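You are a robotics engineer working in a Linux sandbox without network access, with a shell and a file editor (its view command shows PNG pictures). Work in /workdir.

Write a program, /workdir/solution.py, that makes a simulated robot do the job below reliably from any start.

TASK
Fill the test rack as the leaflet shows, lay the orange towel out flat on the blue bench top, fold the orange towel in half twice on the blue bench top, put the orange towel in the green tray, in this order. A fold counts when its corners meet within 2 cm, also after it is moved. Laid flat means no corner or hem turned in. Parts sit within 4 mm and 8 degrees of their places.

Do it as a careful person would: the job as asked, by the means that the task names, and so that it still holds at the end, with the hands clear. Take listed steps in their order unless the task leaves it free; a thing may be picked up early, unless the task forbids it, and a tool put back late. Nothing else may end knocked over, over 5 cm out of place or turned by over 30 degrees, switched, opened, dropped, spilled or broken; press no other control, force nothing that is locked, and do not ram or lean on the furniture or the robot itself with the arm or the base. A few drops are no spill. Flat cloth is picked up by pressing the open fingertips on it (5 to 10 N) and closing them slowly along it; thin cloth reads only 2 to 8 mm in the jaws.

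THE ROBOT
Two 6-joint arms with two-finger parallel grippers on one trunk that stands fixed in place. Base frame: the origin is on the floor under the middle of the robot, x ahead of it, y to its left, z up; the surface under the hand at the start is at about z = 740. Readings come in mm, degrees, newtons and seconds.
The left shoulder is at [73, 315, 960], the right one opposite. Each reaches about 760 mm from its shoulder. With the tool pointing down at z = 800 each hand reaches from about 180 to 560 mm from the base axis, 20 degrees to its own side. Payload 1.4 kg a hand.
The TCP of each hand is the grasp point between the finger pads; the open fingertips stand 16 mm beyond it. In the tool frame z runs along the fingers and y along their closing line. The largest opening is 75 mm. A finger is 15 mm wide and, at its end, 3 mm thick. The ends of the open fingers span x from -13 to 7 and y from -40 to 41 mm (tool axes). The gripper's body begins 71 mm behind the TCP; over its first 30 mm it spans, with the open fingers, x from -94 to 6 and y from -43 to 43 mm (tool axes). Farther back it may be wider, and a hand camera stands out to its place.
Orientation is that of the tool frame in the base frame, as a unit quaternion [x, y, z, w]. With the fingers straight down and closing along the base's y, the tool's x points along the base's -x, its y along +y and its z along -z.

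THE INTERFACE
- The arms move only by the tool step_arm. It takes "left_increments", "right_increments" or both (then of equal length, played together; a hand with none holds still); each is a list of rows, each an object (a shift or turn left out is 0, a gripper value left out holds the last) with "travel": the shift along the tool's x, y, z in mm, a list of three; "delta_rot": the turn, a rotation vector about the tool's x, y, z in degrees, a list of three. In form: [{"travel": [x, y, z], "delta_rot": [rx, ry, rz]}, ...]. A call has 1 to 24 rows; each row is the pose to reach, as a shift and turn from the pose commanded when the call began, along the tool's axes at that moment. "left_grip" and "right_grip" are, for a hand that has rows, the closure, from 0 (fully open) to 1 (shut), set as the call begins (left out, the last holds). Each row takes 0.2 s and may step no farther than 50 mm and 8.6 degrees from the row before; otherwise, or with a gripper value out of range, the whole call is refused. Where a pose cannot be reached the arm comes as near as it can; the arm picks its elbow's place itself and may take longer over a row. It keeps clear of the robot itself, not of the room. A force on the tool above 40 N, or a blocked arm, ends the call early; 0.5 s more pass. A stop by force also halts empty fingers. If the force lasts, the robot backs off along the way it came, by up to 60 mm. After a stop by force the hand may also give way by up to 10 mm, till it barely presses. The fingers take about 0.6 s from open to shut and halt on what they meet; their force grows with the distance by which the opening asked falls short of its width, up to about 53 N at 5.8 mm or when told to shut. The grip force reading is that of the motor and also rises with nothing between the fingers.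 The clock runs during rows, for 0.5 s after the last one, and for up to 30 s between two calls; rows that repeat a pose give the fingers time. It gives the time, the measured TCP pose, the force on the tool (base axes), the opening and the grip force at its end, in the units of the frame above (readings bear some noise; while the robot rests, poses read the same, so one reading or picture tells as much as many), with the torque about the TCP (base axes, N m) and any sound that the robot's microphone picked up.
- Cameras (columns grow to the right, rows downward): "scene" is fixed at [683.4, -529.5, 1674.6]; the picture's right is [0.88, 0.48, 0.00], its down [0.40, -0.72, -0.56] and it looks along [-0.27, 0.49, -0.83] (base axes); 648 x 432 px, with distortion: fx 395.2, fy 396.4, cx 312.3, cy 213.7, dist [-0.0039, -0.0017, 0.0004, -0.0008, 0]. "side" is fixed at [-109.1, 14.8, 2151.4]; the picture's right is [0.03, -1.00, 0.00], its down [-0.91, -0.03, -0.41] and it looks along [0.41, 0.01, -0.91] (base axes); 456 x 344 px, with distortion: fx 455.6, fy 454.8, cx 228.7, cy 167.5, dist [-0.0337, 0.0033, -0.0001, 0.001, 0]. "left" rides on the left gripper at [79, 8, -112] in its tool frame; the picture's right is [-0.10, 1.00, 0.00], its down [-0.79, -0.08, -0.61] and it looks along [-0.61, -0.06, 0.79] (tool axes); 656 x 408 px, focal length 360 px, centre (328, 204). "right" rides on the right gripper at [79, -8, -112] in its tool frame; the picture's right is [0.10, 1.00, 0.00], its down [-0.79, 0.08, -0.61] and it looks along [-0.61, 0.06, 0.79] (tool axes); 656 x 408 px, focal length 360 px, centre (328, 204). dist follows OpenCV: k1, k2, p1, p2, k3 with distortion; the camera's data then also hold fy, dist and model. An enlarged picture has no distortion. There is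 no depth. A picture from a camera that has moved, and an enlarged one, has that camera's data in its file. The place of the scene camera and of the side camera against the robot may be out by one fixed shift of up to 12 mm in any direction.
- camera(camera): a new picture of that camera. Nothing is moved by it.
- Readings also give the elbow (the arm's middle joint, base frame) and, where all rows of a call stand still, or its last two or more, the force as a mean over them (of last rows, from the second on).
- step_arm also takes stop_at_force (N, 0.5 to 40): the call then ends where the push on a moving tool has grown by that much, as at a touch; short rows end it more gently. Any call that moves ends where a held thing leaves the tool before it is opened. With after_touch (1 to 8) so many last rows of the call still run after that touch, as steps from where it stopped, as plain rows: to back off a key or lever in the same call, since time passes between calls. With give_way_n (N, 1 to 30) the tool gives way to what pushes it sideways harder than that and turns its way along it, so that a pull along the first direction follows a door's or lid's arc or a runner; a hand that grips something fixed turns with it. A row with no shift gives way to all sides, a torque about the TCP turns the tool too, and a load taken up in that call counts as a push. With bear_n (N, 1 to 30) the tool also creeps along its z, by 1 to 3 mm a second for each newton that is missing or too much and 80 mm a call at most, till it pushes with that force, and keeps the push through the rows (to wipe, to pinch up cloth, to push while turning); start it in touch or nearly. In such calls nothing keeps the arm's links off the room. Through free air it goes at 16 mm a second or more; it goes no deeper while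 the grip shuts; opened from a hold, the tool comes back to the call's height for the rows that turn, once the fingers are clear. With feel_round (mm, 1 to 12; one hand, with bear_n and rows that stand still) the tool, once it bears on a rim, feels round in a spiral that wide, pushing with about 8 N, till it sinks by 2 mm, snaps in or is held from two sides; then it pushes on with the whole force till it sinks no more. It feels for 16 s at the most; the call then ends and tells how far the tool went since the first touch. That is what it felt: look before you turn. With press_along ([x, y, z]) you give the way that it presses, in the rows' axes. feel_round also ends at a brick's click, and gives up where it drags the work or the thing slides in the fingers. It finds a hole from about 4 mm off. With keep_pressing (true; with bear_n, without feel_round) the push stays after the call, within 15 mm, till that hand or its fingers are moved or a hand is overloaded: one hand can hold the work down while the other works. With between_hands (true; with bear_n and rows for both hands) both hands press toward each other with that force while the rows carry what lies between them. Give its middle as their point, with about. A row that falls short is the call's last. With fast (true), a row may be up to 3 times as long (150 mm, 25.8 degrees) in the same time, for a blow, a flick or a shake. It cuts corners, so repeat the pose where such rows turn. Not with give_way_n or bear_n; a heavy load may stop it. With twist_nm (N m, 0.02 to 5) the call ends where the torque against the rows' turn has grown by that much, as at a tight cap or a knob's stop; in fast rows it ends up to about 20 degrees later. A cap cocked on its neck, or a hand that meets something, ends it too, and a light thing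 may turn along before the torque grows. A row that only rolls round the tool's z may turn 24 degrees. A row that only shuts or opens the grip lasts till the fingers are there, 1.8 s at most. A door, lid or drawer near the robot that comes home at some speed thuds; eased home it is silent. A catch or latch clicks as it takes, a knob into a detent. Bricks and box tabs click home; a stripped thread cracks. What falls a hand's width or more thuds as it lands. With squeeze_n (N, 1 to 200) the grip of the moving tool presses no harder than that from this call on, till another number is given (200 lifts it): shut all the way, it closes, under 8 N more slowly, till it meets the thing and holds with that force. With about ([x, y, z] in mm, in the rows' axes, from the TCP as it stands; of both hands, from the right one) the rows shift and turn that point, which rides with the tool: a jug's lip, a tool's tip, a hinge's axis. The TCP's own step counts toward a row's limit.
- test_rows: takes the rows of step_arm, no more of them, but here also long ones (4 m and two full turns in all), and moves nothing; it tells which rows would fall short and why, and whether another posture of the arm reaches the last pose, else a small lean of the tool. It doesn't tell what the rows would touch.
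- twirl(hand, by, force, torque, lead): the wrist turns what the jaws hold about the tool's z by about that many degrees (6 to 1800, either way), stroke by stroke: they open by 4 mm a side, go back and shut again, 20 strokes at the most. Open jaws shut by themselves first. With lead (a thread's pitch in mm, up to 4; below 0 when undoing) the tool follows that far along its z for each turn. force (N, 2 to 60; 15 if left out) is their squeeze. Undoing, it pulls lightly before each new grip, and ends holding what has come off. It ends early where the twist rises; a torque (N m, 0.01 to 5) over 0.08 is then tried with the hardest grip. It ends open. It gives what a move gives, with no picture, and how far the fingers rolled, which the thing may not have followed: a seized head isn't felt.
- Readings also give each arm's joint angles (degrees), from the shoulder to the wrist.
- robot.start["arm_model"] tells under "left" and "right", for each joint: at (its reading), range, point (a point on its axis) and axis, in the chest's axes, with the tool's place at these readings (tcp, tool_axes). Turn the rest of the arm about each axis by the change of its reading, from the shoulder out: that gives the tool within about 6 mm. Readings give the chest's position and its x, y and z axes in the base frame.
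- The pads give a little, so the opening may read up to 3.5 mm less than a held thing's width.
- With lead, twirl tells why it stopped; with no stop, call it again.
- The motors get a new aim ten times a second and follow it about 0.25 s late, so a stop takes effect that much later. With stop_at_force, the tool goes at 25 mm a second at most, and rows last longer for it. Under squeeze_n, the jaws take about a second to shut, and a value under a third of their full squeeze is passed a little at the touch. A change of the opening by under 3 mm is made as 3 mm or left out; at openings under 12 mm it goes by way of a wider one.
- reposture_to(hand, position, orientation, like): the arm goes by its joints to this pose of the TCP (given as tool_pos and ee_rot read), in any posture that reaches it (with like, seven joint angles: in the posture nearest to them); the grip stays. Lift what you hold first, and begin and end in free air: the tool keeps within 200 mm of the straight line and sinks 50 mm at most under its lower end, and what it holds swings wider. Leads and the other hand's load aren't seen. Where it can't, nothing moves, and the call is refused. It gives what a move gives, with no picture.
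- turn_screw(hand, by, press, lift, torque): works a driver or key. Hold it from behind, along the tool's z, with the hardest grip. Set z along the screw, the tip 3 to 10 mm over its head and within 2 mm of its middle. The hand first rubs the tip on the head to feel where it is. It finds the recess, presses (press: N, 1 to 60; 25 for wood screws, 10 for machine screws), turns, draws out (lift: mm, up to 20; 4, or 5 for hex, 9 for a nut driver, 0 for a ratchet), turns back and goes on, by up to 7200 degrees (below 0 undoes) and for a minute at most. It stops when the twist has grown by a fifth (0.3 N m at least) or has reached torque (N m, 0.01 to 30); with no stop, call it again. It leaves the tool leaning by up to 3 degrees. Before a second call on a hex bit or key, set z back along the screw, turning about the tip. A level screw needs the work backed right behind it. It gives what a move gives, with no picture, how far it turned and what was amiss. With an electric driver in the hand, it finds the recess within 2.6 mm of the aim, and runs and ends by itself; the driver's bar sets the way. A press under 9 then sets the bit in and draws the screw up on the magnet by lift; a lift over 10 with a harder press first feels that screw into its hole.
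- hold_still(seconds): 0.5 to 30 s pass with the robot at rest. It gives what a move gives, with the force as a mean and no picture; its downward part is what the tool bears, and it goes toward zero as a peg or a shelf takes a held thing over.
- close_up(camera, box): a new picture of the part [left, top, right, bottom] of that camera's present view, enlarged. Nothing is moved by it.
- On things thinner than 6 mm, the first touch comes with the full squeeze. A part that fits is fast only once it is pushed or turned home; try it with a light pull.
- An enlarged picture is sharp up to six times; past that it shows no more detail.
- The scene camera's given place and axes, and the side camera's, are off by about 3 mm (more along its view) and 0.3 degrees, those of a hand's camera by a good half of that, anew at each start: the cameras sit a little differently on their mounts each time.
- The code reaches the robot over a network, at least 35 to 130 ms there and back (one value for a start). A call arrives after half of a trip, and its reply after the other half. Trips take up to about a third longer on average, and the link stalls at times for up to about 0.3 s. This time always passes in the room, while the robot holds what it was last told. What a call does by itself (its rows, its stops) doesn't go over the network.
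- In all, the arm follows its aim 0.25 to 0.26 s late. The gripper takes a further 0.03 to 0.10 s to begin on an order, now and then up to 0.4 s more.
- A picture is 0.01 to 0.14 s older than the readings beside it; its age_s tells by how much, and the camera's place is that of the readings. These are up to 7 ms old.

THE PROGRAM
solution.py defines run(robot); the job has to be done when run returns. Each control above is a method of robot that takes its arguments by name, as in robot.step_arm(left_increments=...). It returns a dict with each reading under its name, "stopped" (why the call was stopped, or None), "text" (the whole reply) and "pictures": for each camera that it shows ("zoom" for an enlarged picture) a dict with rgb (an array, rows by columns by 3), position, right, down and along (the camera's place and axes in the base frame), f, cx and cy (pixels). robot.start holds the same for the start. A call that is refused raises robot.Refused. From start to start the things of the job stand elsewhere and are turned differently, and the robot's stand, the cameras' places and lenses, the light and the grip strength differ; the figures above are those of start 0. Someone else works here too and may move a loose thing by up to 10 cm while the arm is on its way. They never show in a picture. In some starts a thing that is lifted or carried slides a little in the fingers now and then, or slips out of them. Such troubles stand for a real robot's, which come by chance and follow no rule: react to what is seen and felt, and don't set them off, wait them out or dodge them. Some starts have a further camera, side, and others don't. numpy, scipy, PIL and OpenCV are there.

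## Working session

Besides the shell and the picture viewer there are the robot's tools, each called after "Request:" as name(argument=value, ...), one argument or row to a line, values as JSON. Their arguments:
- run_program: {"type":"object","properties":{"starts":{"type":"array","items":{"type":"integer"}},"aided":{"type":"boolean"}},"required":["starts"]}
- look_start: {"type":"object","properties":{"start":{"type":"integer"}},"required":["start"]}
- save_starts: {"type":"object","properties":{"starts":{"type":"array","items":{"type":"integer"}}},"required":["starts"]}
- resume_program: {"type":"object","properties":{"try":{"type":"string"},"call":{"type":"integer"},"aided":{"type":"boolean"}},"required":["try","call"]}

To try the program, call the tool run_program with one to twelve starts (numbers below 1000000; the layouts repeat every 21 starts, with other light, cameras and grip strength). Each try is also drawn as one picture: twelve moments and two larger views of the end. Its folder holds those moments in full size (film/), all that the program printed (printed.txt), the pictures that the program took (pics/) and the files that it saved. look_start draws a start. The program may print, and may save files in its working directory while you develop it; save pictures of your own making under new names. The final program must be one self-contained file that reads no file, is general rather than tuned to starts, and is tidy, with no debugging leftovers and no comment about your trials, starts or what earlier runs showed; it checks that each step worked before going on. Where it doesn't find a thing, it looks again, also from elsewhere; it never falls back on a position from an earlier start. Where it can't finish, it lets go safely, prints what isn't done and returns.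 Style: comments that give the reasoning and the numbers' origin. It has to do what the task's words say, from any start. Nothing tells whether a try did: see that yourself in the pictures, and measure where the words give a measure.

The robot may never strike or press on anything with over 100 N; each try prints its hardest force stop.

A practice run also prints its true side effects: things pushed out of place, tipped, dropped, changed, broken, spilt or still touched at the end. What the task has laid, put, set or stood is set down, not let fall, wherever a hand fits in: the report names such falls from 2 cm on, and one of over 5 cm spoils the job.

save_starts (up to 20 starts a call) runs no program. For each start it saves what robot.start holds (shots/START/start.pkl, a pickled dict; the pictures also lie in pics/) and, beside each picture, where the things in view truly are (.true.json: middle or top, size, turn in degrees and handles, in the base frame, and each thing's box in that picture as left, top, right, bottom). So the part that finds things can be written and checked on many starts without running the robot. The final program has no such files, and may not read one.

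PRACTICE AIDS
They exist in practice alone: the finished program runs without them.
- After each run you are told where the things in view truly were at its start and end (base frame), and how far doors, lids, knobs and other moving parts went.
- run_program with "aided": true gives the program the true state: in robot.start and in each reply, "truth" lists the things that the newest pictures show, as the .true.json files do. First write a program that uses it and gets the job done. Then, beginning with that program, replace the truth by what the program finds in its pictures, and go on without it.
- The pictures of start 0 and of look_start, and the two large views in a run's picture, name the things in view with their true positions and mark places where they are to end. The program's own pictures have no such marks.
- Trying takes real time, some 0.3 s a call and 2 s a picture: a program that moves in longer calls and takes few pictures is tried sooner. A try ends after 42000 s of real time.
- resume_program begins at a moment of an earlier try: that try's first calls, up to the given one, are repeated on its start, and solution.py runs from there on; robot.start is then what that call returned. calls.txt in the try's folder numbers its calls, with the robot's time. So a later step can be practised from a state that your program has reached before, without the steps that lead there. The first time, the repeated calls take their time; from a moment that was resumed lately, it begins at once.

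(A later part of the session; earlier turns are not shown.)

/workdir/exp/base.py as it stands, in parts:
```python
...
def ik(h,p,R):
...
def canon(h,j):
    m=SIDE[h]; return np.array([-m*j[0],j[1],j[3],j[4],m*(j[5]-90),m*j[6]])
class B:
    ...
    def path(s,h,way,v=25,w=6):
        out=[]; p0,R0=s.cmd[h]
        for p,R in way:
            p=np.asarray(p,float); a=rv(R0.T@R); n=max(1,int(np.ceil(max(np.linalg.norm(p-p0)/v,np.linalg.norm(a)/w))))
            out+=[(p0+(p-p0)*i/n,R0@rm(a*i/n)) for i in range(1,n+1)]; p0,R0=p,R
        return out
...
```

```bash
cd /workdir; cat src/00_head.py src/10_vision.py
```

```text
"""Fill the test rack, spread the towel, fold it twice and put it in the tray.

Lengths are in mm, angles in degrees, forces in N.  A pose is (position,
rotation matrix) in the base frame.
"""
import cv2
import numpy as np
from scipy import ndimage
from scipy.optimize import least_squares
from scipy.spatial.transform import Rotation

BENCH_Z = 740.0                     # height of the bench top, from the brief
SIDE = {"left": 1, "right": -1}
OTHER = {"left": "right", "right": "left"}
UP = np.array([0.0, 0.0, 1.0])
DOWN = np.diag([-1.0, 1.0, -1.0])   # fingers down, camera on the robot's side


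class Trouble(Exception):
    """A step did not work; the text says what was seen or felt."""


# ---------------------------------------------------------------- geometry

def rot_x(angle):
    c, s = np.cos(np.radians(angle)), np.sin(np.radians(angle))
    return np.array([[1, 0, 0], [0, c, -s], [0, s, c]])


def rot_y(angle):
    c, s = np.cos(np.radians(angle)), np.sin(np.radians(angle))
    return np.array([[c, 0, s], [0, 1, 0], [-s, 0, c]])


def rot_z(angle):
    c, s = np.cos(np.radians(angle)), np.sin(np.radians(angle))
    return np.array([[c, -s, 0], [s, c, 0], [0, 0, 1]])


def turn(vector):
    """The matrix of a rotation vector."""
    return cv2.Rodrigues(np.radians(np.asarray(vector, float)))[0]


def turn_of(matrix):
    """The rotation vector of a matrix."""
    return Rotation.from_matrix(matrix).as_rotvec(degrees=True)


def norm(vectors):
    return np.linalg.norm(vectors, axis=-1)


def unit(vectors):
    vectors = np.asarray(vectors, float)
    return vectors / np.maximum(norm(vectors), 1e-9)[..., None]


def heading(vector):
    return np.degrees(np.arctan2(vector[1], vector[0]))


def wrap(angle, period=360.0):
    return (angle + period / 2) % period - period / 2


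def at_height(point, z):
    return np.array([point[0], point[1], z], float)


def flat(points, z=BENCH_Z):
    """Points of a level plane from their x and y."""
    points = np.asarray(points, float)[..., :2]
    return np.concatenate([points, np.full(points.shape[:-1] + (1,), z)], -1)


def placed(pose, points):
    """Points given in the frame of a pose, in the base frame."""
    return pose[0] + np.asarray(points, float) @ pose[1].T


def compose(outer, inner):
    return placed(outer, inner[0]), outer[1] @ inner[1]


def inverse(pose):
    return -pose[1].T @ pose[0], pose[1].T


def nudged(pose, change):
    """A pose shifted by change[:3] and turned about its origin by change[3:]."""
    return pose[0] + change[:3], turn(change[3:]) @ pose[1]


def shifted(pose, shift):
    return pose[0] + shift, pose[1]


def blend(first, second, part):
    return (first[0] + part * (second[0] - first[0]),
            turn(part * turn_of(second[1] @ first[1].T)) @ first[1])


def tool_axes(yaw, lean=0.0):
    """Tool axes with a level closing line; the camera looks towards `yaw`,
    and the fingers lean that way by `lean`."""
    return rot_z(yaw) @ rot_y(-lean) @ DOWN


# -------------------------------------------------------------- kinematics
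# Link lengths and joint ranges are those of robot.start["arm_model"].  The six
# angles are counted alike for both arms: swing, shoulder, elbow, wrist pitch,
# wrist side tilt, roll.

UPPER_ARM = 264.0
FOREARM = np.array([245.0, 0.0, 60.0])
WRIST = 74.0
HAND = np.array([44.0, 0.0, 166.3])     # wrist centre to TCP, tool axes
# The ranges, less a margin for the joints' offsets and lag; the elbow also
# keeps off its stretched position at 14 degrees, where it is hard to control.
JOINT_LOW = np.array([-130, -70, 34, -83, -75, -112.0])
JOINT_HIGH = np.array([130, 112, 168, 83, 75, 112.0])


def shoulder(hand):
    return np.array([60.0, 300.0 * SIDE[hand], 960.0])


def forward(hand, q):
    axes = rot_z(q[0])
    point = shoulder(hand) + 20 * axes[:, 0]
    axes = axes @ rot_y(q[1])
    point = point + UPPER_ARM * axes[:, 2]
    axes = axes @ rot_y(q[2] - 90)
    point = point + axes @ FOREARM
    axes = axes @ rot_y(q[3] - 90)
    point = point - WRIST * axes[:, 2]
    axes = axes @ rot_x(q[4]) @ rot_z(q[5]) @ DOWN
    return point + axes @ HAND, axes


def joints_for(hand, pose):
    """Joint angles for a pose, elbow up; a pose too far away gives a
    stretched elbow, which within_range refuses."""
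    wrist = pose[0] - pose[1] @ HAND - shoulder(hand)
    swing = heading(wrist)
    m = rot_z(-swing) @ pose[1] @ DOWN
    pitch = np.degrees(np.arctan2(m[0, 2], m[2, 2]))
    tilt = np.degrees(np.arcsin(np.clip(-m[1, 2], -1, 1)))
    roll = np.degrees(np.arctan2(m[1, 0], m[1, 1]))
    out, _, up = [norm(wrist[:2]) - 20, 0, wrist[2]] + WRIST * rot_y(pitch)[:, 2]
    fore = norm(FOREARM)
    cosine = (out ** 2 + up ** 2 - UPPER_ARM ** 2 - fore ** 2) / (2 * UPPER_ARM * fore)
    bend = np.arccos(np.clip(cosine, -1, 1))
    lift = np.degrees(np.arctan2(out, up)
                      - np.arctan2(fore * np.sin(bend), UPPER_ARM + fore * np.cos(bend)))
    elbow = np.degrees(bend + np.arctan2(FOREARM[2], FOREARM[0]))
    return np.array([swing, lift, elbow, pitch + 180 - lift - elbow, tilt, roll])


def within_range(q, margin=0.0):
    return bool(np.all(q > JOINT_LOW + margin) and np.all(q < JOINT_HIGH - margin))


# ---------------------------------------------------------------- pictures

class Picture:
    """A picture without distortion and the pose of its camera (axes: right,
    down, along)."""

    def __init__(self, camera, data):
        self.camera = camera
        self.focal = np.array([data["f"], data.get("fy", data["f"])], float)
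        self.centre = np.array([data["cx"], data["cy"]], float)
        self.rgb = np.ascontiguousarray(data["rgb"], np.uint8)
        if np.any(data.get("dist", 0)):
            matrix = np.diag([*self.focal, 1.0])
            matrix[:2, 2] = self.centre
            self.rgb = cv2.undistort(self.rgb, matrix, np.asarray(data["dist"], float))
        self.size = np.array(self.rgb.shape[1::-1])
        axes = np.array([data["right"], data["down"], data["along"]], float).T
        self.read_pose = np.array(data["position"], float), turn(turn_of(axes))
        self.pose = self.read_pose

    def project(self, points, pose=None):
        position, axes = pose or self.pose
        local = (np.asarray(points, float) - position) @ axes
        return local[..., :2] / np.maximum(local[..., 2:], 1.0) * self.focal + self.centre

    def rays(self, pixels):
        return flat((np.asarray(pixels, float) - self.centre) / self.focal, 1.0) @ self.pose[1].T

    def on_plane(self, pixels, z=BENCH_Z):
        """Where the pixels' rays meet a level plane (far off if they rise)."""
        rays = self.rays(pixels)
        return self.pose[0] + rays * (z - self.pose[0][2]) / np.minimum(rays[..., 2:], -0.02)

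    def shows(self, pixels, margin=2):
        return np.all((pixels >= margin) & (pixels <= self.size - 1 - margin), axis=-1)

    def pixel_size(self, point):
        return norm(point - self.pose[0]) / self.focal[0]


def sample(image, pixels):
    """Values of an image at a two-dimensional array of pixels."""
    pixels = np.clip(pixels, -9, 9999).astype(np.float32)
    return cv2.remap(image, pixels[..., 0], pixels[..., 1], cv2.INTER_LINEAR,
                     borderMode=cv2.BORDER_REPLICATE)


def grid(x_range, y_range, step):
    """The x and y of a map's cells; rows go along x, columns along y."""
    return np.stack(np.meshgrid(np.arange(*x_range, step), np.arange(*y_range, step),
                                indexing="ij"), -1)


def peak_offsets(offsets, strength, score):
    """For each row the offset with the best score, refined by a parabola
    through the strength there, and that strength."""
    rows, best = np.arange(len(score)), score[:, 1:-1].argmax(1) + 1
    before, here, after = (strength[rows, best + k] for k in (-1, 0, 1))
    part = np.clip(0.5 * (before - after) / np.minimum(before - 2 * here + after, -1e-3), -1, 1)
    return offsets[best] + part * (offsets[1] - offsets[0]), here


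def robust_fit(errors, start, spread, noise):
    """Parameters that bring errors(parameters) to zero.  Errors far above the
    median lose their weight; `spread` says how far from zero each parameter is
    expected to lie, against errors of the size `noise`."""
    x = np.array(start, float)
    prior = np.diag((noise / np.asarray(spread, float)) ** 2)
    for _ in range(6):
        e = errors(x)
        slopes = np.stack([(errors(x + 0.01 * d) - e) / 0.01 for d in np.eye(len(x))], 1)
        weight = 1 / (1 + (e / max(3 * np.median(abs(e)), noise)) ** 2) ** 2
        x = x - np.linalg.solve(slopes.T @ (slopes * weight[:, None]) + prior,
                                slopes.T @ (weight * e) + prior @ x)
    return x


# -------------------------------------------------------------- the rack
# Measured in enlarged pictures.  The rack's frame lies in the middle of its
# top; x points from the square holes to the rings, y towards the blue ring.

RACK_HALF = np.array([43.0, 93.0])
RACK_TOP = BENCH_Z + 28
HOLE_DEPTH = 23.0
RINGS = {"blue": (22, 69), "green": (22, 25), "red": (22, -19)}
SQUARES = [(-22, 69), (-22, 25), (-22, -19)]
CUP_HOLE = (0, -68)
RING_RADIUS, SQUARE_HALF, CUP_HOLE_RADIUS = 18.4, 10.85, 17.7


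def rack_outline():
    """Points on the borders of the rack's white top, and the normals that
    lead off the white."""
    points, normals = [], []
    for centre, radius in [(c, RING_RADIUS) for c in RINGS.values()] + [(CUP_HOLE, CUP_HOLE_RADIUS)]:
        for angle in np.arange(0, 360, 11.25):
            out = rot_z(angle)[:2, 0]
            points.append(centre + radius * out)
            normals.append(-out)
    for angle in (0, 90, 180, 270):
        out, along = rot_z(angle)[:2, :2].T
        for centre in SQUARES:
            for u in np.linspace(-8, 8, 6):
                points.append(centre + SQUARE_HALF * out + u * along)
                normals.append(-out)
        half = abs(along) @ RACK_HALF
        for u in np.arange(4 - half, half - 3, 5):
            points.append(out * RACK_HALF + u * along)
            normals.append(out)
    return flat(points, 0), flat(normals, 0)


RACK_POINTS, RACK_NORMALS = rack_outline()


def match_rack(picture, x_range, y_range, yaws, step):
    """Score and pose of the best match of the rack's white top within the
    ranges, with the picture laid onto the plane of that top."""
    size = 2 * int(105 / step) + 1
    reach = step * (size // 2)
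    cells = grid((x_range[0] - reach, x_range[1] + reach + step),
                 (y_range[0] - reach, y_range[1] + reach + step), step)
    pixels = picture.project(flat(cells, RACK_TOP))
    white = picture.rgb.min(2).astype(np.float32)
    blur = 0.4 * step / picture.pixel_size(flat(cells.mean((0, 1)), RACK_TOP))
    plan = sample(cv2.GaussianBlur(white, (0, 0), max(blur, 0.3)), pixels)
    seen = picture.shows(pixels)
    plan[~seen] = np.median(white)
    plan += np.random.default_rng(0).normal(0, 4, plan.shape)   # blank areas must not match
    around = grid((-reach, reach + step / 2), (-reach, reach + step / 2), step)
    best = (-1, None)
    for yaw in yaws:
        local = around @ rot_z(yaw)[:2, :2]
        top = np.all(abs(local) < RACK_HALF, -1)
        for centre in [*RINGS.values(), CUP_HOLE]:
            top &= norm(local - centre) > RING_RADIUS
        for centre in SQUARES:
            top &= abs(local - centre).max(-1) > SQUARE_HALF
        window = np.all(abs(local) < RACK_HALF + 10, -1)
        pattern = np.where(window, top - top[window].mean(), 0).astype(np.float32)
        window = window.astype(np.float32)
        total, squares, product = (cv2.matchTemplate(a, b, cv2.TM_CCORR) for a, b in (
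            (plan, window), (plan * plan, window), (plan, pattern)))
        spread = np.sqrt(np.maximum(squares - total ** 2 / window.sum(), 1.0))
        _, score, _, (column, row) = cv2.minMaxLoc(product / spread / np.linalg.norm(pattern))
        if score > best[0]:
            best = score, (flat(cells[row, column] + reach, RACK_TOP), rot_z(yaw))
    return best


def fit_rack(picture, rack, reaches, usable=None):
    """The rack's pose as this picture shows it, from a pose that is right to
    within reaches[0] mm, and which outline points agree with it."""
    scale = 1 / picture.pixel_size(rack[0])
    white = cv2.GaussianBlur(picture.rgb.min(2).astype(np.float32), (0, 0), 0.8)
    for reach in reaches:
        reach = max(reach * scale, 2.5)
        pixels, along, out = (picture.project(placed(rack, RACK_POINTS + 0.5 * d))
                              for d in (0, np.cross(RACK_NORMALS, UP), RACK_NORMALS))
        normals = unit((along - pixels)[:, ::-1] * [-1, 1])
        normals *= np.sign(((out - pixels) * normals).sum(1))[:, None]
        offsets = np.arange(-reach - 1, reach + 1.01, 0.5)
        profile = sample(white, pixels[:, None] + offsets[:, None] * normals[:, None])
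        fall, offsets = profile[:, :-2] - profile[:, 2:], offsets[1:-1]
        found, strength = peak_offsets(offsets, fall, fall * np.exp(-0.35 * (offsets / reach) ** 2))
        edges = pixels + found[:, None] * normals
        inside = sample(white, (edges - 2.5 * normals)[None])[0]
        good = (strength > 3) & picture.shows(edges, 4) & picture.shows(pixels, 4)
        if usable is not None:
            good &= usable(pixels)
        if good.sum() < 30:
            return rack, np.zeros(len(good), bool)
        good &= inside > 0.75 * np.percentile(inside[good], 80)

        def errors(change, rack=rack, edges=edges, normals=normals):
            seen = picture.project(placed(nudged(rack, change), RACK_POINTS))
            return ((seen - edges) * normals).sum(1) / scale

        change = robust_fit(lambda x: errors(x)[good], np.zeros(6), [30] * 3 + [8] * 3, 0.25)
        good &= abs(errors(change)) < max(0.6, 0.8 / scale)
        rack = nudged(rack, change)
    return rack, good


def find_fingertips(picture, expected):
    """Pixels of the two open fingertips near the expected ones, or None if the
    ground behind them is too dark.  They point up in the picture."""
    tips = []
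    for column, row in np.int32(expected):
        patch = picture.rgb[row - 16:row + 24, column - 20:column + 20].max(2).astype(np.float32)
        patch = cv2.resize(cv2.GaussianBlur(patch, (0, 0), 0.7), None, fx=4, fy=4)
        finger, ground = np.percentile(patch[-40:], 15), np.percentile(patch[:32], 5)
        if ground < 1.6 * finger:
            return None
        labels, _ = ndimage.label(patch < 0.4 * np.median(patch[:32]) + 0.6 * finger)
        own = np.bincount(labels[-1], minlength=2)[1:].argmax() + 1
        rows, columns = np.nonzero(labels == own)
        if len(rows) < 500 or rows.min() < 16:
            return None
        end = rows < rows.min() + 14
        if np.ptp(columns[end]) > 48:
            return None
        tips.append([column - 20 + (columns[end].mean() - 1.5) / 4, row - 16 + (rows[end].mean() - 1.5) / 4])
    return np.array(tips)
```

```bash
cd /workdir; cat exp/base.py exp/tw.py exp/e2.py; cat tools/u.py tools/lm.py tools/mont.py
```

```text
import numpy as np, cv2, pickle, time
from scipy.spatial.transform import Rotation as Ro
np.set_printoptions(precision=1,suppress=True,linewidth=200)
DOWN=np.diag([-1.,1,-1])
SIDE={'left':1,'right':-1}
def rx(a): a=np.radians(a); c,s=np.cos(a),np.sin(a); return np.array([[1,0,0],[0,c,-s],[0,s,c]])
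def ry(a): a=np.radians(a); c,s=np.cos(a),np.sin(a); return np.array([[c,0,s],[0,1,0],[-s,0,c]])
def rz(a): a=np.radians(a); c,s=np.cos(a),np.sin(a); return np.array([[c,-s,0],[s,c,0],[0,0,1]])
def rv(R): return Ro.from_matrix(R).as_rotvec(degrees=True)
def rm(v): return Ro.from_rotvec(v,degrees=True).as_matrix()
def fk(h,q):
    R=rz(q[0]); p=np.array([60.,300*SIDE[h],960])+R@[20,0,0]
    R=R@ry(q[1]); p=p+R@[0,0,264]
    R=R@ry(q[2]-90); p=p+R@[245,0,60]
    R=R@ry(q[3]-90); p=p+R@[0,0,-74]
    R=R@rx(q[4])@rz(q[5])@DOWN
    return p+R@[44,0,166.3],R
def ik(h,p,R):
    w=np.asarray(p)-R@[44,0,166.3]-[60,300*SIDE[h],960]
    q0=np.degrees(np.arctan2(w[1],w[0]))
    M=rz(-q0)@R@DOWN
    phi,q4,q5=Ro.from_matrix(M).as_euler('YXZ',degrees=True)
    v=np.array([np.hypot(w[0],w[1])-20,0,w[2]])+ry(phi)@[0,0,74]
    d=np.hypot(v[0],v[2]); L=np.hypot(245,60)
    c=(d*d-264**2-L*L)/(2*264*L)
    if abs(c)>1: return None
    e=np.arccos(c)
    q1=np.degrees(np.arctan2(v[0],v[2])-np.arctan2(L*np.sin(e),264+L*np.cos(e)))
    q2=np.degrees(e)+np.degrees(np.arctan2(60,245))
    return np.array([q0,q1,q2,phi+180-q1-q2,q4,q5])
def canon(h,j):
    m=SIDE[h]; return np.array([-m*j[0],j[1],j[3],j[4],m*(j[5]-90),m*j[6]])
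class B:
    def __init__(s,robot):
        s.r=robot; s.last=robot.start; s.cmd={h:s.pose(h) for h in SIDE}; s.log=[]; s.n=0
    def pose(s,h): return np.array(s.last[h+'_tool_pos']),Ro.from_quat(s.last[h+'_ee_rot']).as_matrix()
    def q(s,h): return canon(h,s.last[h+'_joint angles'])
    def rec(s,tag,r,**k):
        s.n+=1
        if 'time' in r: s.last=r
        s.log.append(dict(tag=tag,n=s.n,cmd=dict(s.cmd),read={a:b for a,b in s.last.items() if a not in('pictures','text','truth')},text=r['text'],truth=r.get('truth'),**k)); return r
    def path(s,h,way,v=25,w=6):
        out=[]; p0,R0=s.cmd[h]
        for p,R in way:
            p=np.asarray(p,float); a=rv(R0.T@R); n=max(1,int(np.ceil(max(np.linalg.norm(p-p0)/v,np.linalg.norm(a)/w))))
            out+=[(p0+(p-p0)*i/n,R0@rm(a*i/n)) for i in range(1,n+1)]; p0,R0=p,R
        return out
    def play(s,paths,tag='step',**kw):
        n=max(len(v) for v in paths.values())
        for k in range(0,n,24):
            a={}
            for h,P in paths.items():
                P=(P+[P[-1]]*n)[:n][k:k+24]; p0,R0=s.cmd[h]
                a[h+'_increments']=[{'travel':(R0.T@(p-p0)).tolist(),'delta_rot':rv(R0.T@R).tolist()} for p,R in P]
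                s.cmd[h]=P[-1]
            r=s.rec(tag,s.r.step_arm(**a,**kw))
            if r['stopped']: print('STOP',r['stopped']); break
        return r
    def go(s,h,p,R=None,v=25,w=6,hold=0,**kw):
        R=s.cmd[h][1] if R is None else R
        P=s.path(h,[(p,R)],v,w); return s.play({h:P+[P[-1]]*hold},**kw)
    def repost(s,h,p,R):
        r=s.r.reposture_to(hand=h,position=[float(x) for x in p],orientation=Ro.from_matrix(R).as_quat().tolist())
        s.cmd[h]=(np.asarray(p,float),R); return s.rec('repost',r)
    def pic(s,c,box=None,tag='pic'):
        r=s.r.camera(camera=c) if box is None else s.r.close_up(camera=c,box=[int(x) for x in box])
        p=r['pictures'][c if box is None else 'zoom']; s.rec(tag,r,pic=p,cam=c); return p
    def show(s,h,t=''):
        p,R=s.pose(h); pc,Rc=s.cmd[h]; qc=ik(h,pc,Rc)
        print(t,'t',s.last['time'],'p',p,'dp',p-pc,'dR',rv(R@Rc.T),'dq',s.q(h)-qc if qc is not None else None,'F',s.last[h+'_ft_force'],'w',s.last[h+'_grip_width'])
    def dump(s): pickle.dump(s.log,open('log.pkl','wb'))
def proj(p,X):
    c=(np.asarray(X,float)-p['position'])@np.array([p['right'],p['down'],p['along']]).T
    return np.stack([p['f']*c[...,0]/c[...,2]+p['cx'],p.get('fy',p['f'])*c[...,1]/c[...,2]+p['cy']],-1)
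def thing(b,name): return [t for t in b.r.start['truth'] if t['name']==name]
LO=np.array([-140,-80,20,-85,-80,-114.]); HI=np.array([140,112,170,85,80,114.])
def okq(q): return q is not None and (q>LO).all() and (q<HI).all()
def lean(h,p,yaw,t0=0):
    d=np.asarray(p[:2])-[60,300*SIDE[h]]; a=np.degrees(np.arctan2(d[1],d[0]))
    for t in np.arange(t0,100,1.):
        R=rz(a)@ry(-t)@rz(yaw-a)@DOWN
        if okq(ik(h,p,R)): return R
    print('UNREACH',h,p,yaw); return R
def rad(h,p): return np.degrees(np.arctan2(p[1]-300*SIDE[h],p[0]-60))
class T(B):
    def __init__(s,robot):
        B.__init__(s,robot); s.yaw={h:0. for h in SIDE}
    def mv(s,v=30,hold=0,kw={},**goals):
        paths={}
        n=1
        for h,(p,yaw) in goals.items():
            p=np.asarray(p,float); n=max(n,np.linalg.norm(p-s.cmd[h][0])/v,np.linalg.norm(rv(lean(h,p,yaw)@s.cmd[h][1].T))/5)
        n=int(np.ceil(n))
        for h,(p,yaw) in goals.items():
            p=np.asarray(p,float); p0=s.cmd[h][0]; y0=s.yaw[h]
            way=[(p0+(p-p0)*i/n,lean(h,p0+(p-p0)*i/n,y0+(yaw-y0)*i/n)) for i in range(1,n+1)]
            P=s.path(h,way,48,8.3); paths[h]=P+[P[-1]]*hold; s.yaw[h]=yaw
        return s.play(paths,**kw)
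    def grip(s,h,g,n=2,**kw): return s.play({h:[s.cmd[h]]*n},**{h+'_grip':g},**kw)
    def towel(s):
        for l in s.log[::-1]:
            for t in l['truth'] or []:
                if t['name']=='orange towel': return t
        return thing(s,'orange towel')[0]
    def look(s,tag,c=None,size=330):
        c=np.array(s.towel()['centre'] if c is None else c)
        for cam in ('scene','side'):
            sc=s.cams[cam]; u=proj(sc,c); w=size*sc['f']/np.linalg.norm(c-sc['position']); H,W=sc['rgb'].shape[:2]
            s.pic(cam,[max(0,u[0]-w*1.2),max(0,u[1]-w*.85),min(W,u[0]+w*1.2),min(H,u[1]+w*.85)],tag=tag)
        t=s.towel(); print(tag,s.last['time'],np.int32(t['own_corners']).tolist(),t['lies_open'],'wall',int(time.time()-s.t0))
def clear(b):
    bench=np.array(thing(b,'blue bench top')[0]['top'])
    items={tuple(t['centre']):t for t in b.r.start['truth'] if t['name'].startswith('sample') or 'bottle' in t['name']}
    h='left'; k=0
    for c,t in sorted(items.items(),key=lambda a:-a[0][1]):
        c=np.array(c); yaw=rad(h,c)
        if 'vial' in t['name']: yaw=yaw+(t['yaw']-yaw+45)%90-45
        b.mv(left=([c[0],c[1],860],yaw),v=45,kw=dict(left_grip=0.25)); b.mv(left=([c[0],c[1],778],yaw),hold=1); b.grip(h,1,3)
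        b.mv(left=([c[0],c[1],880],yaw),v=45)
        d=[bench[0]-420,bench[1]+560]
        b.mv(left=([max(d[0],150),d[1]+130,880],rad(h,d)),v=45); b.grip(h,0.25,1)
def run(robot):
    b=T(robot); b.cams=robot.start['pictures']; b.t0=time.time()
    try:
        clear(b); print('cleared',b.n,b.last['time'],time.time()-b.t0)
        bench=np.array(thing(b,'blue bench top')[0]['top'])
        b.mv(right=([250,-330,980],0),v=45)
        b.look('heap')
        h='left'; c=np.array(b.towel()['own_corners']); c=c[3]; m=np.array(b.towel()['centre']); c=c+(m-c)/np.linalg.norm(m-c)*25
        yaw=rad(h,c)
        b.mv(left=([c[0],c[1],860],yaw),v=45,kw=dict(left_grip=0.3)); b.pic(h)
        b.mv(left=([c[0],c[1],740],yaw),v=20,hold=2); b.show(h,'press'); b.pic(h)
        b.grip(h,1,5); b.show(h,'shut'); b.pic(h)
        b.mv(left=([c[0],c[1],900],yaw)); b.show(h,'lift'); b.look('lift1')
        b.mv(left=([480,150,1200],-20),hold=3); b.show(h,'lift'); b.look('hang',[480,150,1000])
        b.mv(left=([480,150,1200],70),hold=3); b.look('hang2',[480,150,1000])
        b.mv(left=([480,150,1200],-20),hold=3)
        b.mv(left=([bench[0]-150,bench[1]-50,1170],-30),hold=3)
        b.mv(left=([bench[0]-150,bench[1]+100,950],-10),v=20); b.look('lay1')
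        b.mv(left=([bench[0]-150,bench[1]+330,775],0),v=20); b.look('lay2')
        b.grip(h,0.3,4); b.mv(left=([bench[0]-250,bench[1]+400,950],0)); b.look('laid')
    finally: b.dump()
import numpy as np, cv2, json, pickle, glob, os
def loadpic(path):
    d=json.load(open(path[:-4]+'.json'))
    d={k:(np.array(v) if isinstance(v,list) else v) for k,v in d.items()}
    d['rgb']=cv2.imread(path)[:,:,::-1].copy()
    return d
def proj(p,X):
    X=np.asarray(X,float); R=np.array([p['right'],p['down'],p['along']])
    c=(X-p['position'])@R.T
    x=c[...,0]/c[...,2]; y=c[...,1]/c[...,2]
    if 'dist' in p:
        k1,k2,p1,p2,k3=p['dist']; r2=x*x+y*y; q=1+k1*r2+k2*r2**2+k3*r2**3
        x,y=x*q+2*p1*x*y+p2*(r2+2*x*x), y*q+p1*(r2+2*y*y)+2*p2*x*y
    return np.stack([p['f']*x+p['cx'],p.get('fy',p['f'])*y+p['cy']],-1)
def ray(p,uv):
    uv=np.asarray(uv,float); R=np.array([p['right'],p['down'],p['along']])
    x=(uv[...,0]-p['cx'])/p['f']; y=(uv[...,1]-p['cy'])/p.get('fy',p['f'])
    return np.stack([x,y,np.ones_like(x)],-1)@R
def onz(p,uv,z):
    d=ray(p,uv); return p['position']+d*((z-p['position'][2])/d[...,2])[...,None]
def rect(p,x0,x1,y0,y1,z,res):
    # rows: x descending, cols: y descending
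    xs=np.arange(x1,x0,-res); ys=np.arange(y1,y0,-res)
    X,Y=np.meshgrid(xs,ys,indexing='ij')
    uv=proj(p,np.stack([X,Y,np.full_like(X,z)],-1)).astype(np.float32)
    return cv2.remap(p['rgb'],uv[...,0],uv[...,1],cv2.INTER_CUBIC)
def save(f,rgb): cv2.imwrite(f,np.ascontiguousarray(rgb[:,:,::-1]) if rgb.ndim==3 else rgb)
def truth(i):
    seen={}
    for f in glob.glob(f'/workdir/shots/{i}/pics/*.true.json'):
        for t in json.load(open(f))['things']:
            seen[(t['name'],tuple(t.get('centre',t.get('top'))))]=t
    return [seen[k] for k in sorted(seen)]
def start(i): return pickle.load(open(f'/workdir/shots/{i}/start.pkl','rb'))
# montage of logged pictures: lm.py run out cols w filter(regex on "tag:cam")
import sys,re,pickle; sys.path.insert(0,'/workdir/tools')
from mont import mont
L=pickle.load(open(sys.argv[1]+'/log.pkl','rb'))
S=[l for l in L if 'pic' in l and re.search(sys.argv[5],l['tag']+':'+l['cam'])]
mont([l['pic']['rgb'][:,:,::-1].copy() for l in S],sys.argv[2],int(sys.argv[3]),int(sys.argv[4]),[f"{l['n']} {l['tag']}:{l['cam']}" for l in S])
import sys,cv2,numpy as np
def mont(files,out,cols=3,w=648,labels=None):
    ims=[]
    for i,f in enumerate(files):
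        im=cv2.imread(f) if isinstance(f,str) else f
        if im is None: im=np.zeros((100,150,3),np.uint8)
        h=int(im.shape[0]*w/im.shape[1]); im=cv2.resize(im,(w,h),interpolation=cv2.INTER_AREA if w<im.shape[1] else cv2.INTER_CUBIC)
        lab=labels[i] if labels else ('/'.join(f.split('/')[-3:]) if isinstance(f,str) else str(i))
        cv2.putText(im,lab,(4,14),0,0.45,(0,0,0),3);cv2.putText(im,lab,(4,14),0,0.45,(0,255,255),1)
        ims.append(im)
    H=max(i.shape[0] for i in ims)
    rows=(len(ims)+cols-1)//cols
    M=np.zeros((rows*H,cols*w,3),np.uint8)
    for k,im in enumerate(ims):
        r,c=divmod(k,cols); M[r*H:r*H+im.shape[0],c*w:(c+1)*w]=im
    cv2.imwrite(out,M)
if __name__=='__main__':
    mont(sys.argv[4:],sys.argv[1],int(sys.argv[2]),int(sys.argv[3]))
```

View /workdir/start0/pics/000_scene.png

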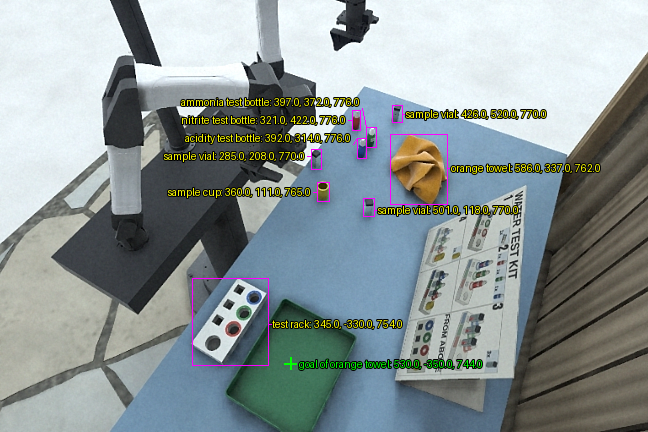

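View /workdir/start0/pics/000_side.png

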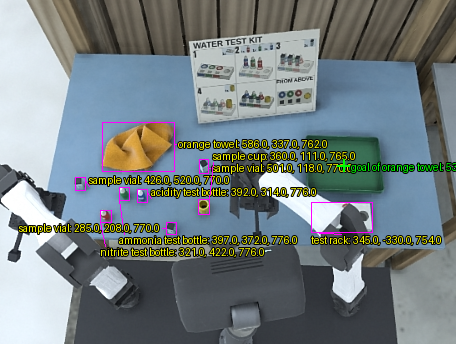

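```bash
cd /workdir; ls runs/004_start0 runs/004_start0/pics | head -60; python3 tools/mont.py v/m.png 3 656 shots/{0,1,5,8,13,17}/pics/000_left.png shots/{2,3,13}/pics/000_right.png; cat exp/e1.py | head -70
```

```text
runs/004_start0:
calls.txt
film
film.png
log.pkl
pics
printed.txt
solution.py

runs/004_start0/pics:
000_left.json
000_left.png
000_right.json
000_right.png
000_scene.json
000_scene.png
000_side.json
000_side.png
003_right.json
003_right.png
006_right.json
006_right.png
008_right.json
008_right.png
011_right.json
011_right.png
013_right.json
013_right.png
016_right.json
016_right.png
018_right.json
018_right.png
021_right.json
021_right.png
023_right.json
023_right.png
026_right.json
026_right.png
029_right.json
029_right.png
031_right.json
031_right.png
035_right.json
035_right.png
037_right.json
037_right.png
040_right.json
040_right.png
042_right.json
042_right.png
045_right.json
045_right.png
047_right.json
047_right.png
049_right.json
049_right.png
052_right.json
052_right.png
054_right.json
054_right.png
def run(robot):
    b=B(robot); h='right'
    try:
        rack=np.array(thing(b,'test rack')[0]['centre'])
        t0=time.time()
        print(fk(h,b.q(h))[0],b.pose(h)[0],ik(h,*b.pose(h))-b.q(h))
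        r=b.repost(h,[rack[0],rack[1]+100,920],DOWN); print(r['text']); b.show(h,'repost')
        b.rec('hold',robot.hold_still(seconds=1)); b.show(h,'hold')
        b.pic('right',tag='cal')
        rng=np.random.default_rng(0)
        for i in range(24):
            for _ in range(1000):
                z=rng.uniform(810,950); R=rz(rng.uniform(-90,90))@rx(rng.uniform(-15,15))@ry(rng.uniform(-15,15))@DOWN
                cam=R@[79,-8,-112]; al=R@np.array([-.61+.79*.25,.06,.79+.61*.25])
                p=rack+[0,0,14]-al*(z+cam[2]-768)/-al[2]-cam+np.r_[rng.uniform(-15,15,2),0]
                q=ik(h,p,R)
                if q is not None and abs(q[3])<85 and abs(q[5])<110 and q[2]>25 and p[0]>200: break
            b.go(h,p,R,hold=2); b.show(h,'pose'); b.pic('right',tag='cal')
        print('wall',time.time()-t0)
        p=np.array([rack[0]-20,rack[1],820.])
        b.go(h,p,DOWN,hold=2); b.show(h,'base')
        for ax in range(3):
            for d in (2,4,6,8,10,12,14,12,10,8,6,4,2,0,-2,-4,-6,-8,-10,-12,-14,-10,-5,0):
                b.go(h,p+np.eye(3)[ax]*d); b.show(h,f'ax{ax} {d}')
        print('wall',time.time()-t0)
        sc=robot.start['pictures']['scene']
        p=np.array([rack[0]+30,0,850.])
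        for yaw in (0,60,120,-60):
            b.go(h,p,rz(yaw)@DOWN,hold=1); c=proj(sc,p+[0,0,50]); b.pic('scene',[c[0]-75,c[1]-50,c[0]+75,c[1]+50],tag='grip')
        b.go(h,[p[0],0,790],DOWN); b.show(h,'above')
        r=b.go(h,[p[0],0,730],v=4,stop_at_force=8); print(r['text']); b.show(h,'touch')
        b.rec('hold',robot.hold_still(seconds=1)); b.show(h,'hold')
        b.pic('right')
        b.cmd[h]=b.pose(h)
        r=b.go(h,b.cmd[h][0]+[0,0,40]); b.show(h,'up')
        r=b.go(h,b.cmd[h][0]-[0,0,30]); b.show(h,'down')
        r=b.go(h,b.cmd[h][0],hold=10,bear_n=7); print(r['text']); b.show(h,'bear')
        r=b.go(h,b.cmd[h][0],hold=5); b.show(h,'after')
        r=b.go(h,b.cmd[h][0]+[0,0,40]); b.show(h,'up')
        print('wall',time.time()-t0)
    finally: b.dump()
```

View /workdir/v/m.png

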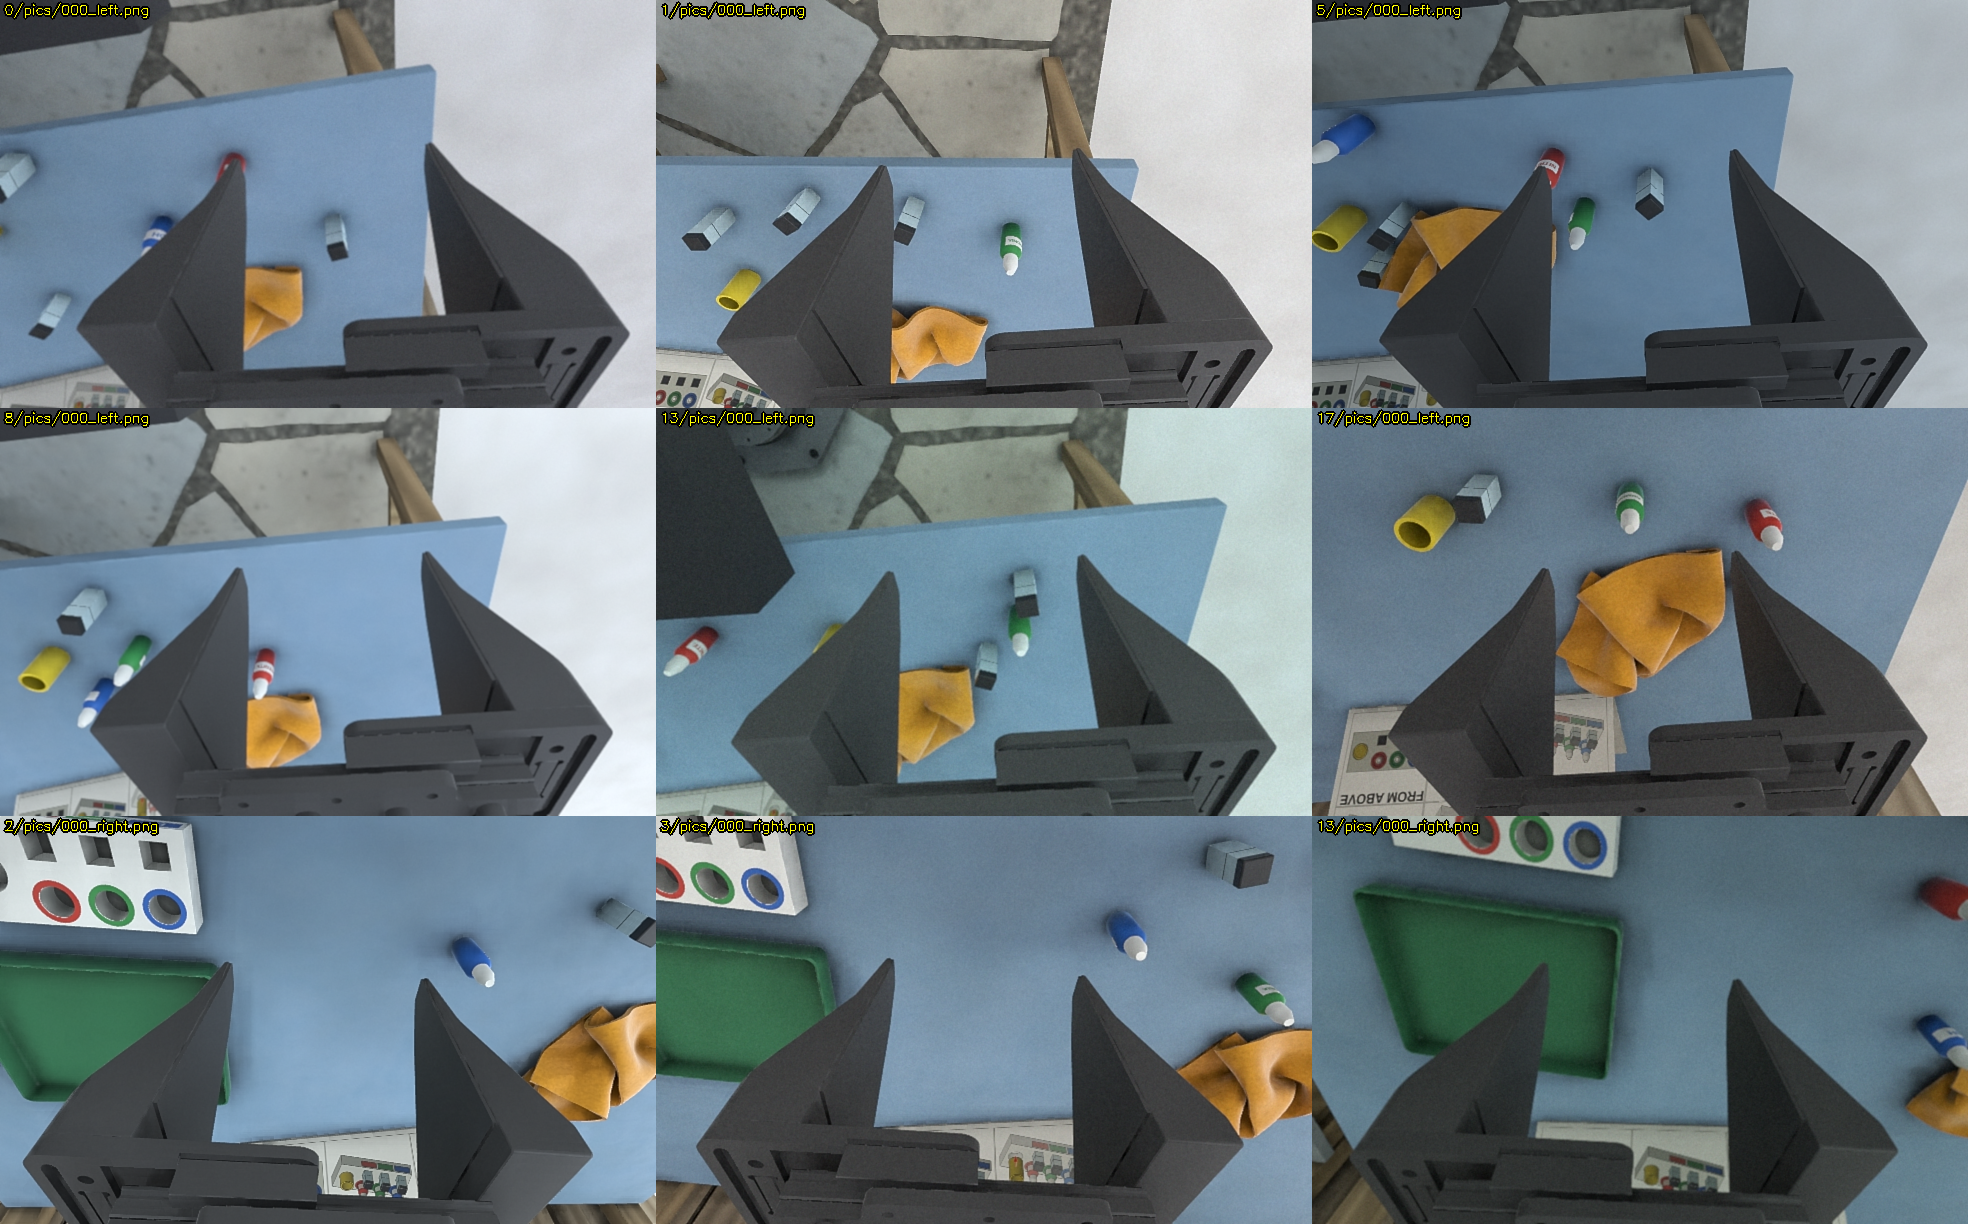

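```bash
cd /workdir; python3 - <<'E'
import pickle,sys,numpy as np
sys.path.insert(0,'exp')
from base import *
L=pickle.load(open('runs/004_start0/log.pkl','rb'))
np.set_printoptions(precision=2,suppress=True,linewidth=200)
pq=None;pc=None
k=0
for l in L:
    if 'pic' in l: continue
    h='right'; r=l['read']; q=canon(h,r[h+'_joint angles']); qc=ik(h,*l['cmd'][h])
    k+=1
    if pq is not None and (k<16 or 27<k<52): print(k,'mv',np.round(q-pq,1),'lag',np.round(qc-q,2))
    pq=q
print({k:v for k,v in L[5]['read'].items()})
p=[l for l in L if 'pic' in l][0]['pic']; print({k:v for k,v in p.items() if k!='rgb'})
E
```

```text
2 mv [ 0.  -0.1  0.1 -0.9  0.   2. ] lag [ 0.11 -1.22  0.7  -0.48  0.4   0.39]
3 mv [  2.5  -6.8  13.   -3.8 -18.5 -42.1] lag [ 0.51 -0.92  0.44  0.31 -0.74 -0.65]
4 mv [-13.9  15.8 -17.3   8.   10.8  94.3] lag [-0.37  1.44 -1.66  1.06  0.52  0.82]
5 mv [   5.4  -32.4   25.8  -10.1   -1.1 -129.4] lag [ 0.24 -0.98  0.9   0.01 -0.54 -0.5 ]
6 mv [  0.6  16.    2.  -18.1  -7.1  70.4] lag [ 0.33  0.88  0.54 -0.4  -0.76  0.74]
7 mv [-27.2  19.  -30.4  32.2  30.1  22.3] lag [-0.32  1.17 -0.95  0.8   0.61  0.78]
8 mv [ 19.3  -4.9   3.9  -2.6 -21.2 -22.7] lag [ 0.37 -1.34  0.44  0.54 -0.69 -0.71]
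9 mv [-7.5  1.9  0.3 -1.  13.4 98.6] lag [-0.31  0.74 -0.55  0.34  0.59  0.53]
10 mv [  0.    0.7  -0.4   0.4  -4.6 -98.6] lag [-0.33 -1.1   0.56  0.45 -0.42 -0.58]
11 mv [  1.6   0.   13.4 -19.7   8.5  85.9] lag [-0.21 -0.49  0.08 -0.56  0.62  0.95]
12 mv [ -11.6   -3.1   -1.     5.9   -4.2 -109. ] lag [-0.31 -1.24  0.61  0.4  -0.63 -0.83]
13 mv [ 13.7   0.6  -5.6   7.2 -11.3  -6.9] lag [ 0.39  0.89 -0.78  0.93 -0.49 -0.7 ]
14 mv [  1.2 -14.   24.4 -24.6  16.1 132.7] lag [-0.53 -1.21  0.63 -0.37  0.86  0.91]
15 mv [ 0.  -0.1  0.   0.   0.2  0.2] lag [-0.53 -1.11  0.63 -0.37  0.66  0.71]
28 mv [  5.6   9.9  16.  -28.8  -1.1  16.2] lag [ 0.65  1.02  0.54 -0.76 -0.6   0.05]
29 mv [0.1 0.4 0.  0.  0.  0. ] lag [ 0.59  0.99  0.02 -0.61 -0.6   0.01]
30 mv [0.1 0.5 0.  0.  0.  0. ] lag [ 0.53  0.85 -0.5  -0.45 -0.6  -0.03]
31 mv [ 0.1  0.5 -0.4  0.1 -0.1  0. ] lag [ 0.46  0.71 -0.63 -0.39 -0.5  -0.06]
32 mv [ 0.2  0.2 -0.3  0.   0.   0. ] lag [ 0.29  0.88 -0.86 -0.22 -0.5  -0.09]
33 mv [ 0.   0.2 -0.6  0.   0.   0. ] lag [ 0.33  1.04 -0.79 -0.06 -0.5  -0.13]
34 mv [ 0.   0.2 -0.2  0.   0.   0. ] lag [ 0.36  1.2  -1.12  0.11 -0.5  -0.16]
35 mv [ 0.   0.6 -0.9  0.   0.   0. ] lag [ 0.39  0.97 -0.75  0.28 -0.5  -0.19]
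36 mv [0. 0. 0. 0. 0. 0.] lag [ 0.36  0.6  -0.22  0.11 -0.5  -0.16]
37 mv [0. 0. 0. 0. 0. 0.] lag [ 0.33  0.24  0.31 -0.06 -0.5  -0.13]
38 mv [0.  0.  0.1 0.  0.  0. ] lag [ 0.29 -0.12  0.74 -0.22 -0.5  -0.09]
39 mv [ 0.   0.   0.8 -0.1  0.   0. ] lag [ 0.26 -0.49  0.47 -0.29 -0.5  -0.06]
40 mv [ 0.  -0.1  0.4  0.   0.   0. ] lag [ 0.23 -0.75  0.6  -0.45 -0.5  -0.03]
41 mv [ 0.   0.   0.6 -0.2  0.   0. ] lag [ 0.19 -1.11  0.52 -0.41 -0.5   0.01]
42 mv [ 0.  -0.3  0.7 -0.1  0.   0. ] lag [ 0.15 -1.18  0.34 -0.46 -0.5   0.05]
43 mv [ 0.  -0.3  0.5 -0.2  0.   0. ] lag [ 0.12 -1.24  0.36 -0.42 -0.5   0.08]
44 mv [ 0.  -0.3  0.4 -0.2  0.   0. ] lag [ 0.08 -1.31  0.48 -0.37 -0.5   0.12]
45 mv [ 0.  -0.3  0.4 -0.1  0.   0. ] lag [ 0.05 -1.37  0.59 -0.42 -0.5   0.15]
46 mv [ 0.  -0.4  0.3  0.   0.   0. ] lag [ 0.01 -1.34  0.81 -0.57 -0.5   0.19]
47 mv [ 0.  -0.4  0.5  0.   0.   0. ] lag [-0.03 -1.31  0.82 -0.71 -0.5   0.23]
48 mv [ 0.  -0.6  0.6 -0.1  0.   0. ] lag [-0.07 -1.07  0.73 -0.75 -0.5   0.27]
49 mv [ 0.  -0.2  0.5 -0.2  0.   0. ] lag [-0.11 -1.24  0.73 -0.69 -0.5   0.31]
50 mv [ 0.  -0.1  0.   0.   0.   0. ] lag [-0.03 -0.41 -0.28 -0.41 -0.5   0.23]
51 mv [ 0.   0.1 -1.   0.1  0.   0. ] lag [ 0.06  0.41 -0.56 -0.14 -0.5   0.14]
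{'stopped': None, 'time': 9.3, 'left_tool_pos': [209.5, 516.4, 970.1], 'left_ee_rot': [-0.005, 1.0, 0.003, -0.002], 'left_ft_force': [0.2, 0.3, -0.4], 'left_mean force': [-0.06, -0.2, -0.11], 'left_moment': [0.02, 0.01, -0.02], 'left_grip_width': 75.0, 'left_gripper_force': 0.0, 'left_joint angles': [-48.0, 4.0, 0.0, 102.8, 73.1, 90.4, -47.4], 'left_elbow': [86.1, 328.0, 1222.8], 'right_tool_pos': [361.1, -348.9, 896.0], 'right_ee_rot': [-0.348, 0.931, -0.037, -0.105], 'right_ft_force': [-6.9, 1.4, -1.1], 'right_mean force': [-7.04, 0.72, -0.49], 'right_moment': [-0.06, -0.07, -0.05], 'right_grip_width': 75.0, 'right_gripper_force': 0.1, 'right_joint angles': [0.5, 25.6, 0.0, 95.8, 68.5, 98.1, -39.8], 'right_elbow': [194.0, -299.1, 1198.0], "right joints allow a turn about the tool's z of": [170.0, -70.0], 'chest position': [-0.1, -0.1, 960.1], 'chest axes': [[1.0, 0.0, 0.0], [0.0, 1.0, 0.0], [0.0, 0.0, 1.0]]}
{'position': array([ 268.4, -237.6, 1031.3]), 'right': array([-0.09,  1.  , -0.01]), 'down': array([0.8 , 0.08, 0.6 ]), 'along': array([ 0.6 ,  0.05, -0.8 ]), 'f': 360.4, 'cx': 328.0, 'cy': 204.0, 'age_s': 0.044}
```

```bash
cd /workdir; python3 - <<'E'
import pickle,sys,numpy as np,re,glob,collections
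c=collections.Counter()
for f in glob.glob('runs/00*/log.pkl'):
    L=pickle.load(open(f,'rb'))
    for l in L:
        t=l['text']
        head=t.split('time:')[0].strip()
        if head: c[re.sub(r'[-\d.]+','N',head)[:330]]+=1
for k,v in c.most_common(14): print(v,repr(k))
L=pickle.load(open('runs/004_start0/log.pkl','rb'))
sys.path.insert(0,'exp')
from base import *
for l in L[-9:]:
    r=l['read']; print(l['tag'],r['right_tool_pos'],l['cmd']['right'][0],r['right_ft_force'],r['stopped'])
print(L[-3]['text'])
np.set_printoptions(precision=6)
print([l for l in L if 'pic' in l][0]['pic']['right'])
E
cat runs/005_start3/calls.txt | head -5; ls -la runs/005_start3
```

```text
60 'N times; it has an f, cx and cy of its own'
38 'taken'
step [373.6, -0.6, 795.5] [375.   0. 790.] [-7.1, -5.9, 1.1] None
step [380.6, 3.8, 757.8] [375.   0. 730.] [-0.5, -1.0, 1.0] stopped in row 15 (right hand): the force on the tool changed by as much as was asked; the commanded pose now lies on the row's line, as far along as the tool got
hold [380.6, 3.8, 757.8] [375.   0. 730.] [-0.1, -0.2, 0.4] None
pic [380.6, 3.8, 757.8] [375.   0. 730.] [-0.1, -0.2, 0.4] None
step [376.6, -0.5, 782.5] [380.6   3.8 797.8] [0.5, -0.4, -2.1] None
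step [384.4, 6.4, 780.7] [380.6   3.8 767.8] [-1.0, -1.0, 2.2] None
step [386.2, 8.5, 757.0] [380.6   3.8 767.8] [-0.3, -0.6, 7.9] None
step [386.2, 8.5, 757.0] [380.6   3.8 767.8] [0.2, -0.5, 8.7] None
step [377.5, 0.9, 760.4] [380.6   3.8 807.8] [0.3, 0.5, -3.5] None
time: 163.6
left_tool_pos: [209.5, 516.3, 970.2]
left_ee_rot: [-0.005, 1.0, 0.003, -0.002]
left_ft_force: [-0.3, 0.1, 0.1]
left_mean force: [-0.09, 0.06, -0.09]
left_moment: [0.03, 0.03, 0.0]
left_grip_width: 75.0
left_gripper_force: 0.0
left_joint angles: [-48.0, 4.0, 0.0, 102.8, 73.1, 90.4, -47.4]
left_elbow: [86.1, 328.0, 1222.8]
right_tool_pos: [386.2, 8.5, 757.0]
right_ee_rot: [0.003, 1.0, 0.016, 0.015]
right_ft_force: [-0.3, -0.6, 7.9]
right_mean force: [0.13, -0.38, 4.25]
right_moment: [-0.28, 0.09, 0.01]
right_grip_width: 75.0
right_gripper_force: 0.0
right_joint angles: [39.7, 57.1, 0.0, 71.2, 49.1, 89.7, 40.1]
right_elbow: [245.9, -145.7, 1103.0]
right joints allow a turn about the tool's z of: [70.0, -160.0]
chest position: [-0.2, -0.1, 960.1]
chest axes: [[1.0, 0.0, 0.0001], [0.0, 1.0, 0.0], [-0.0001, 0.0, 1.0]]
[-0.0878  0.9961 -0.009 ]
1 2.8 s step_arm
2 4.1 s step_arm
3 5.5 s step_arm
4 6.7 s step_arm
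5 8.2 s step_arm
total 12992
drwxr-xr-x 4 agent agent     4096 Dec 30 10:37 .
drwxr-xr-x 8 agent agent     4096 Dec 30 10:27 ..
-rw-r--r-- 1 agent agent     1408 Jan  1  1970 calls.txt
drwxr-xr-x 2 agent agent     4096 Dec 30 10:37 film
-rw-r--r-- 1 agent agent  1335063 Jan  1  1970 film.png
-rw-r--r-- 1 agent agent 11933831 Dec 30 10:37 log.pkl
drwxr-xr-x 2 agent agent     4096 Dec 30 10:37 pics
-rw-r--r-- 1 agent agent     1250 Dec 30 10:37 printed.txt
-rw-r--r-- 1 agent agent     7872 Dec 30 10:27 solution.py
```

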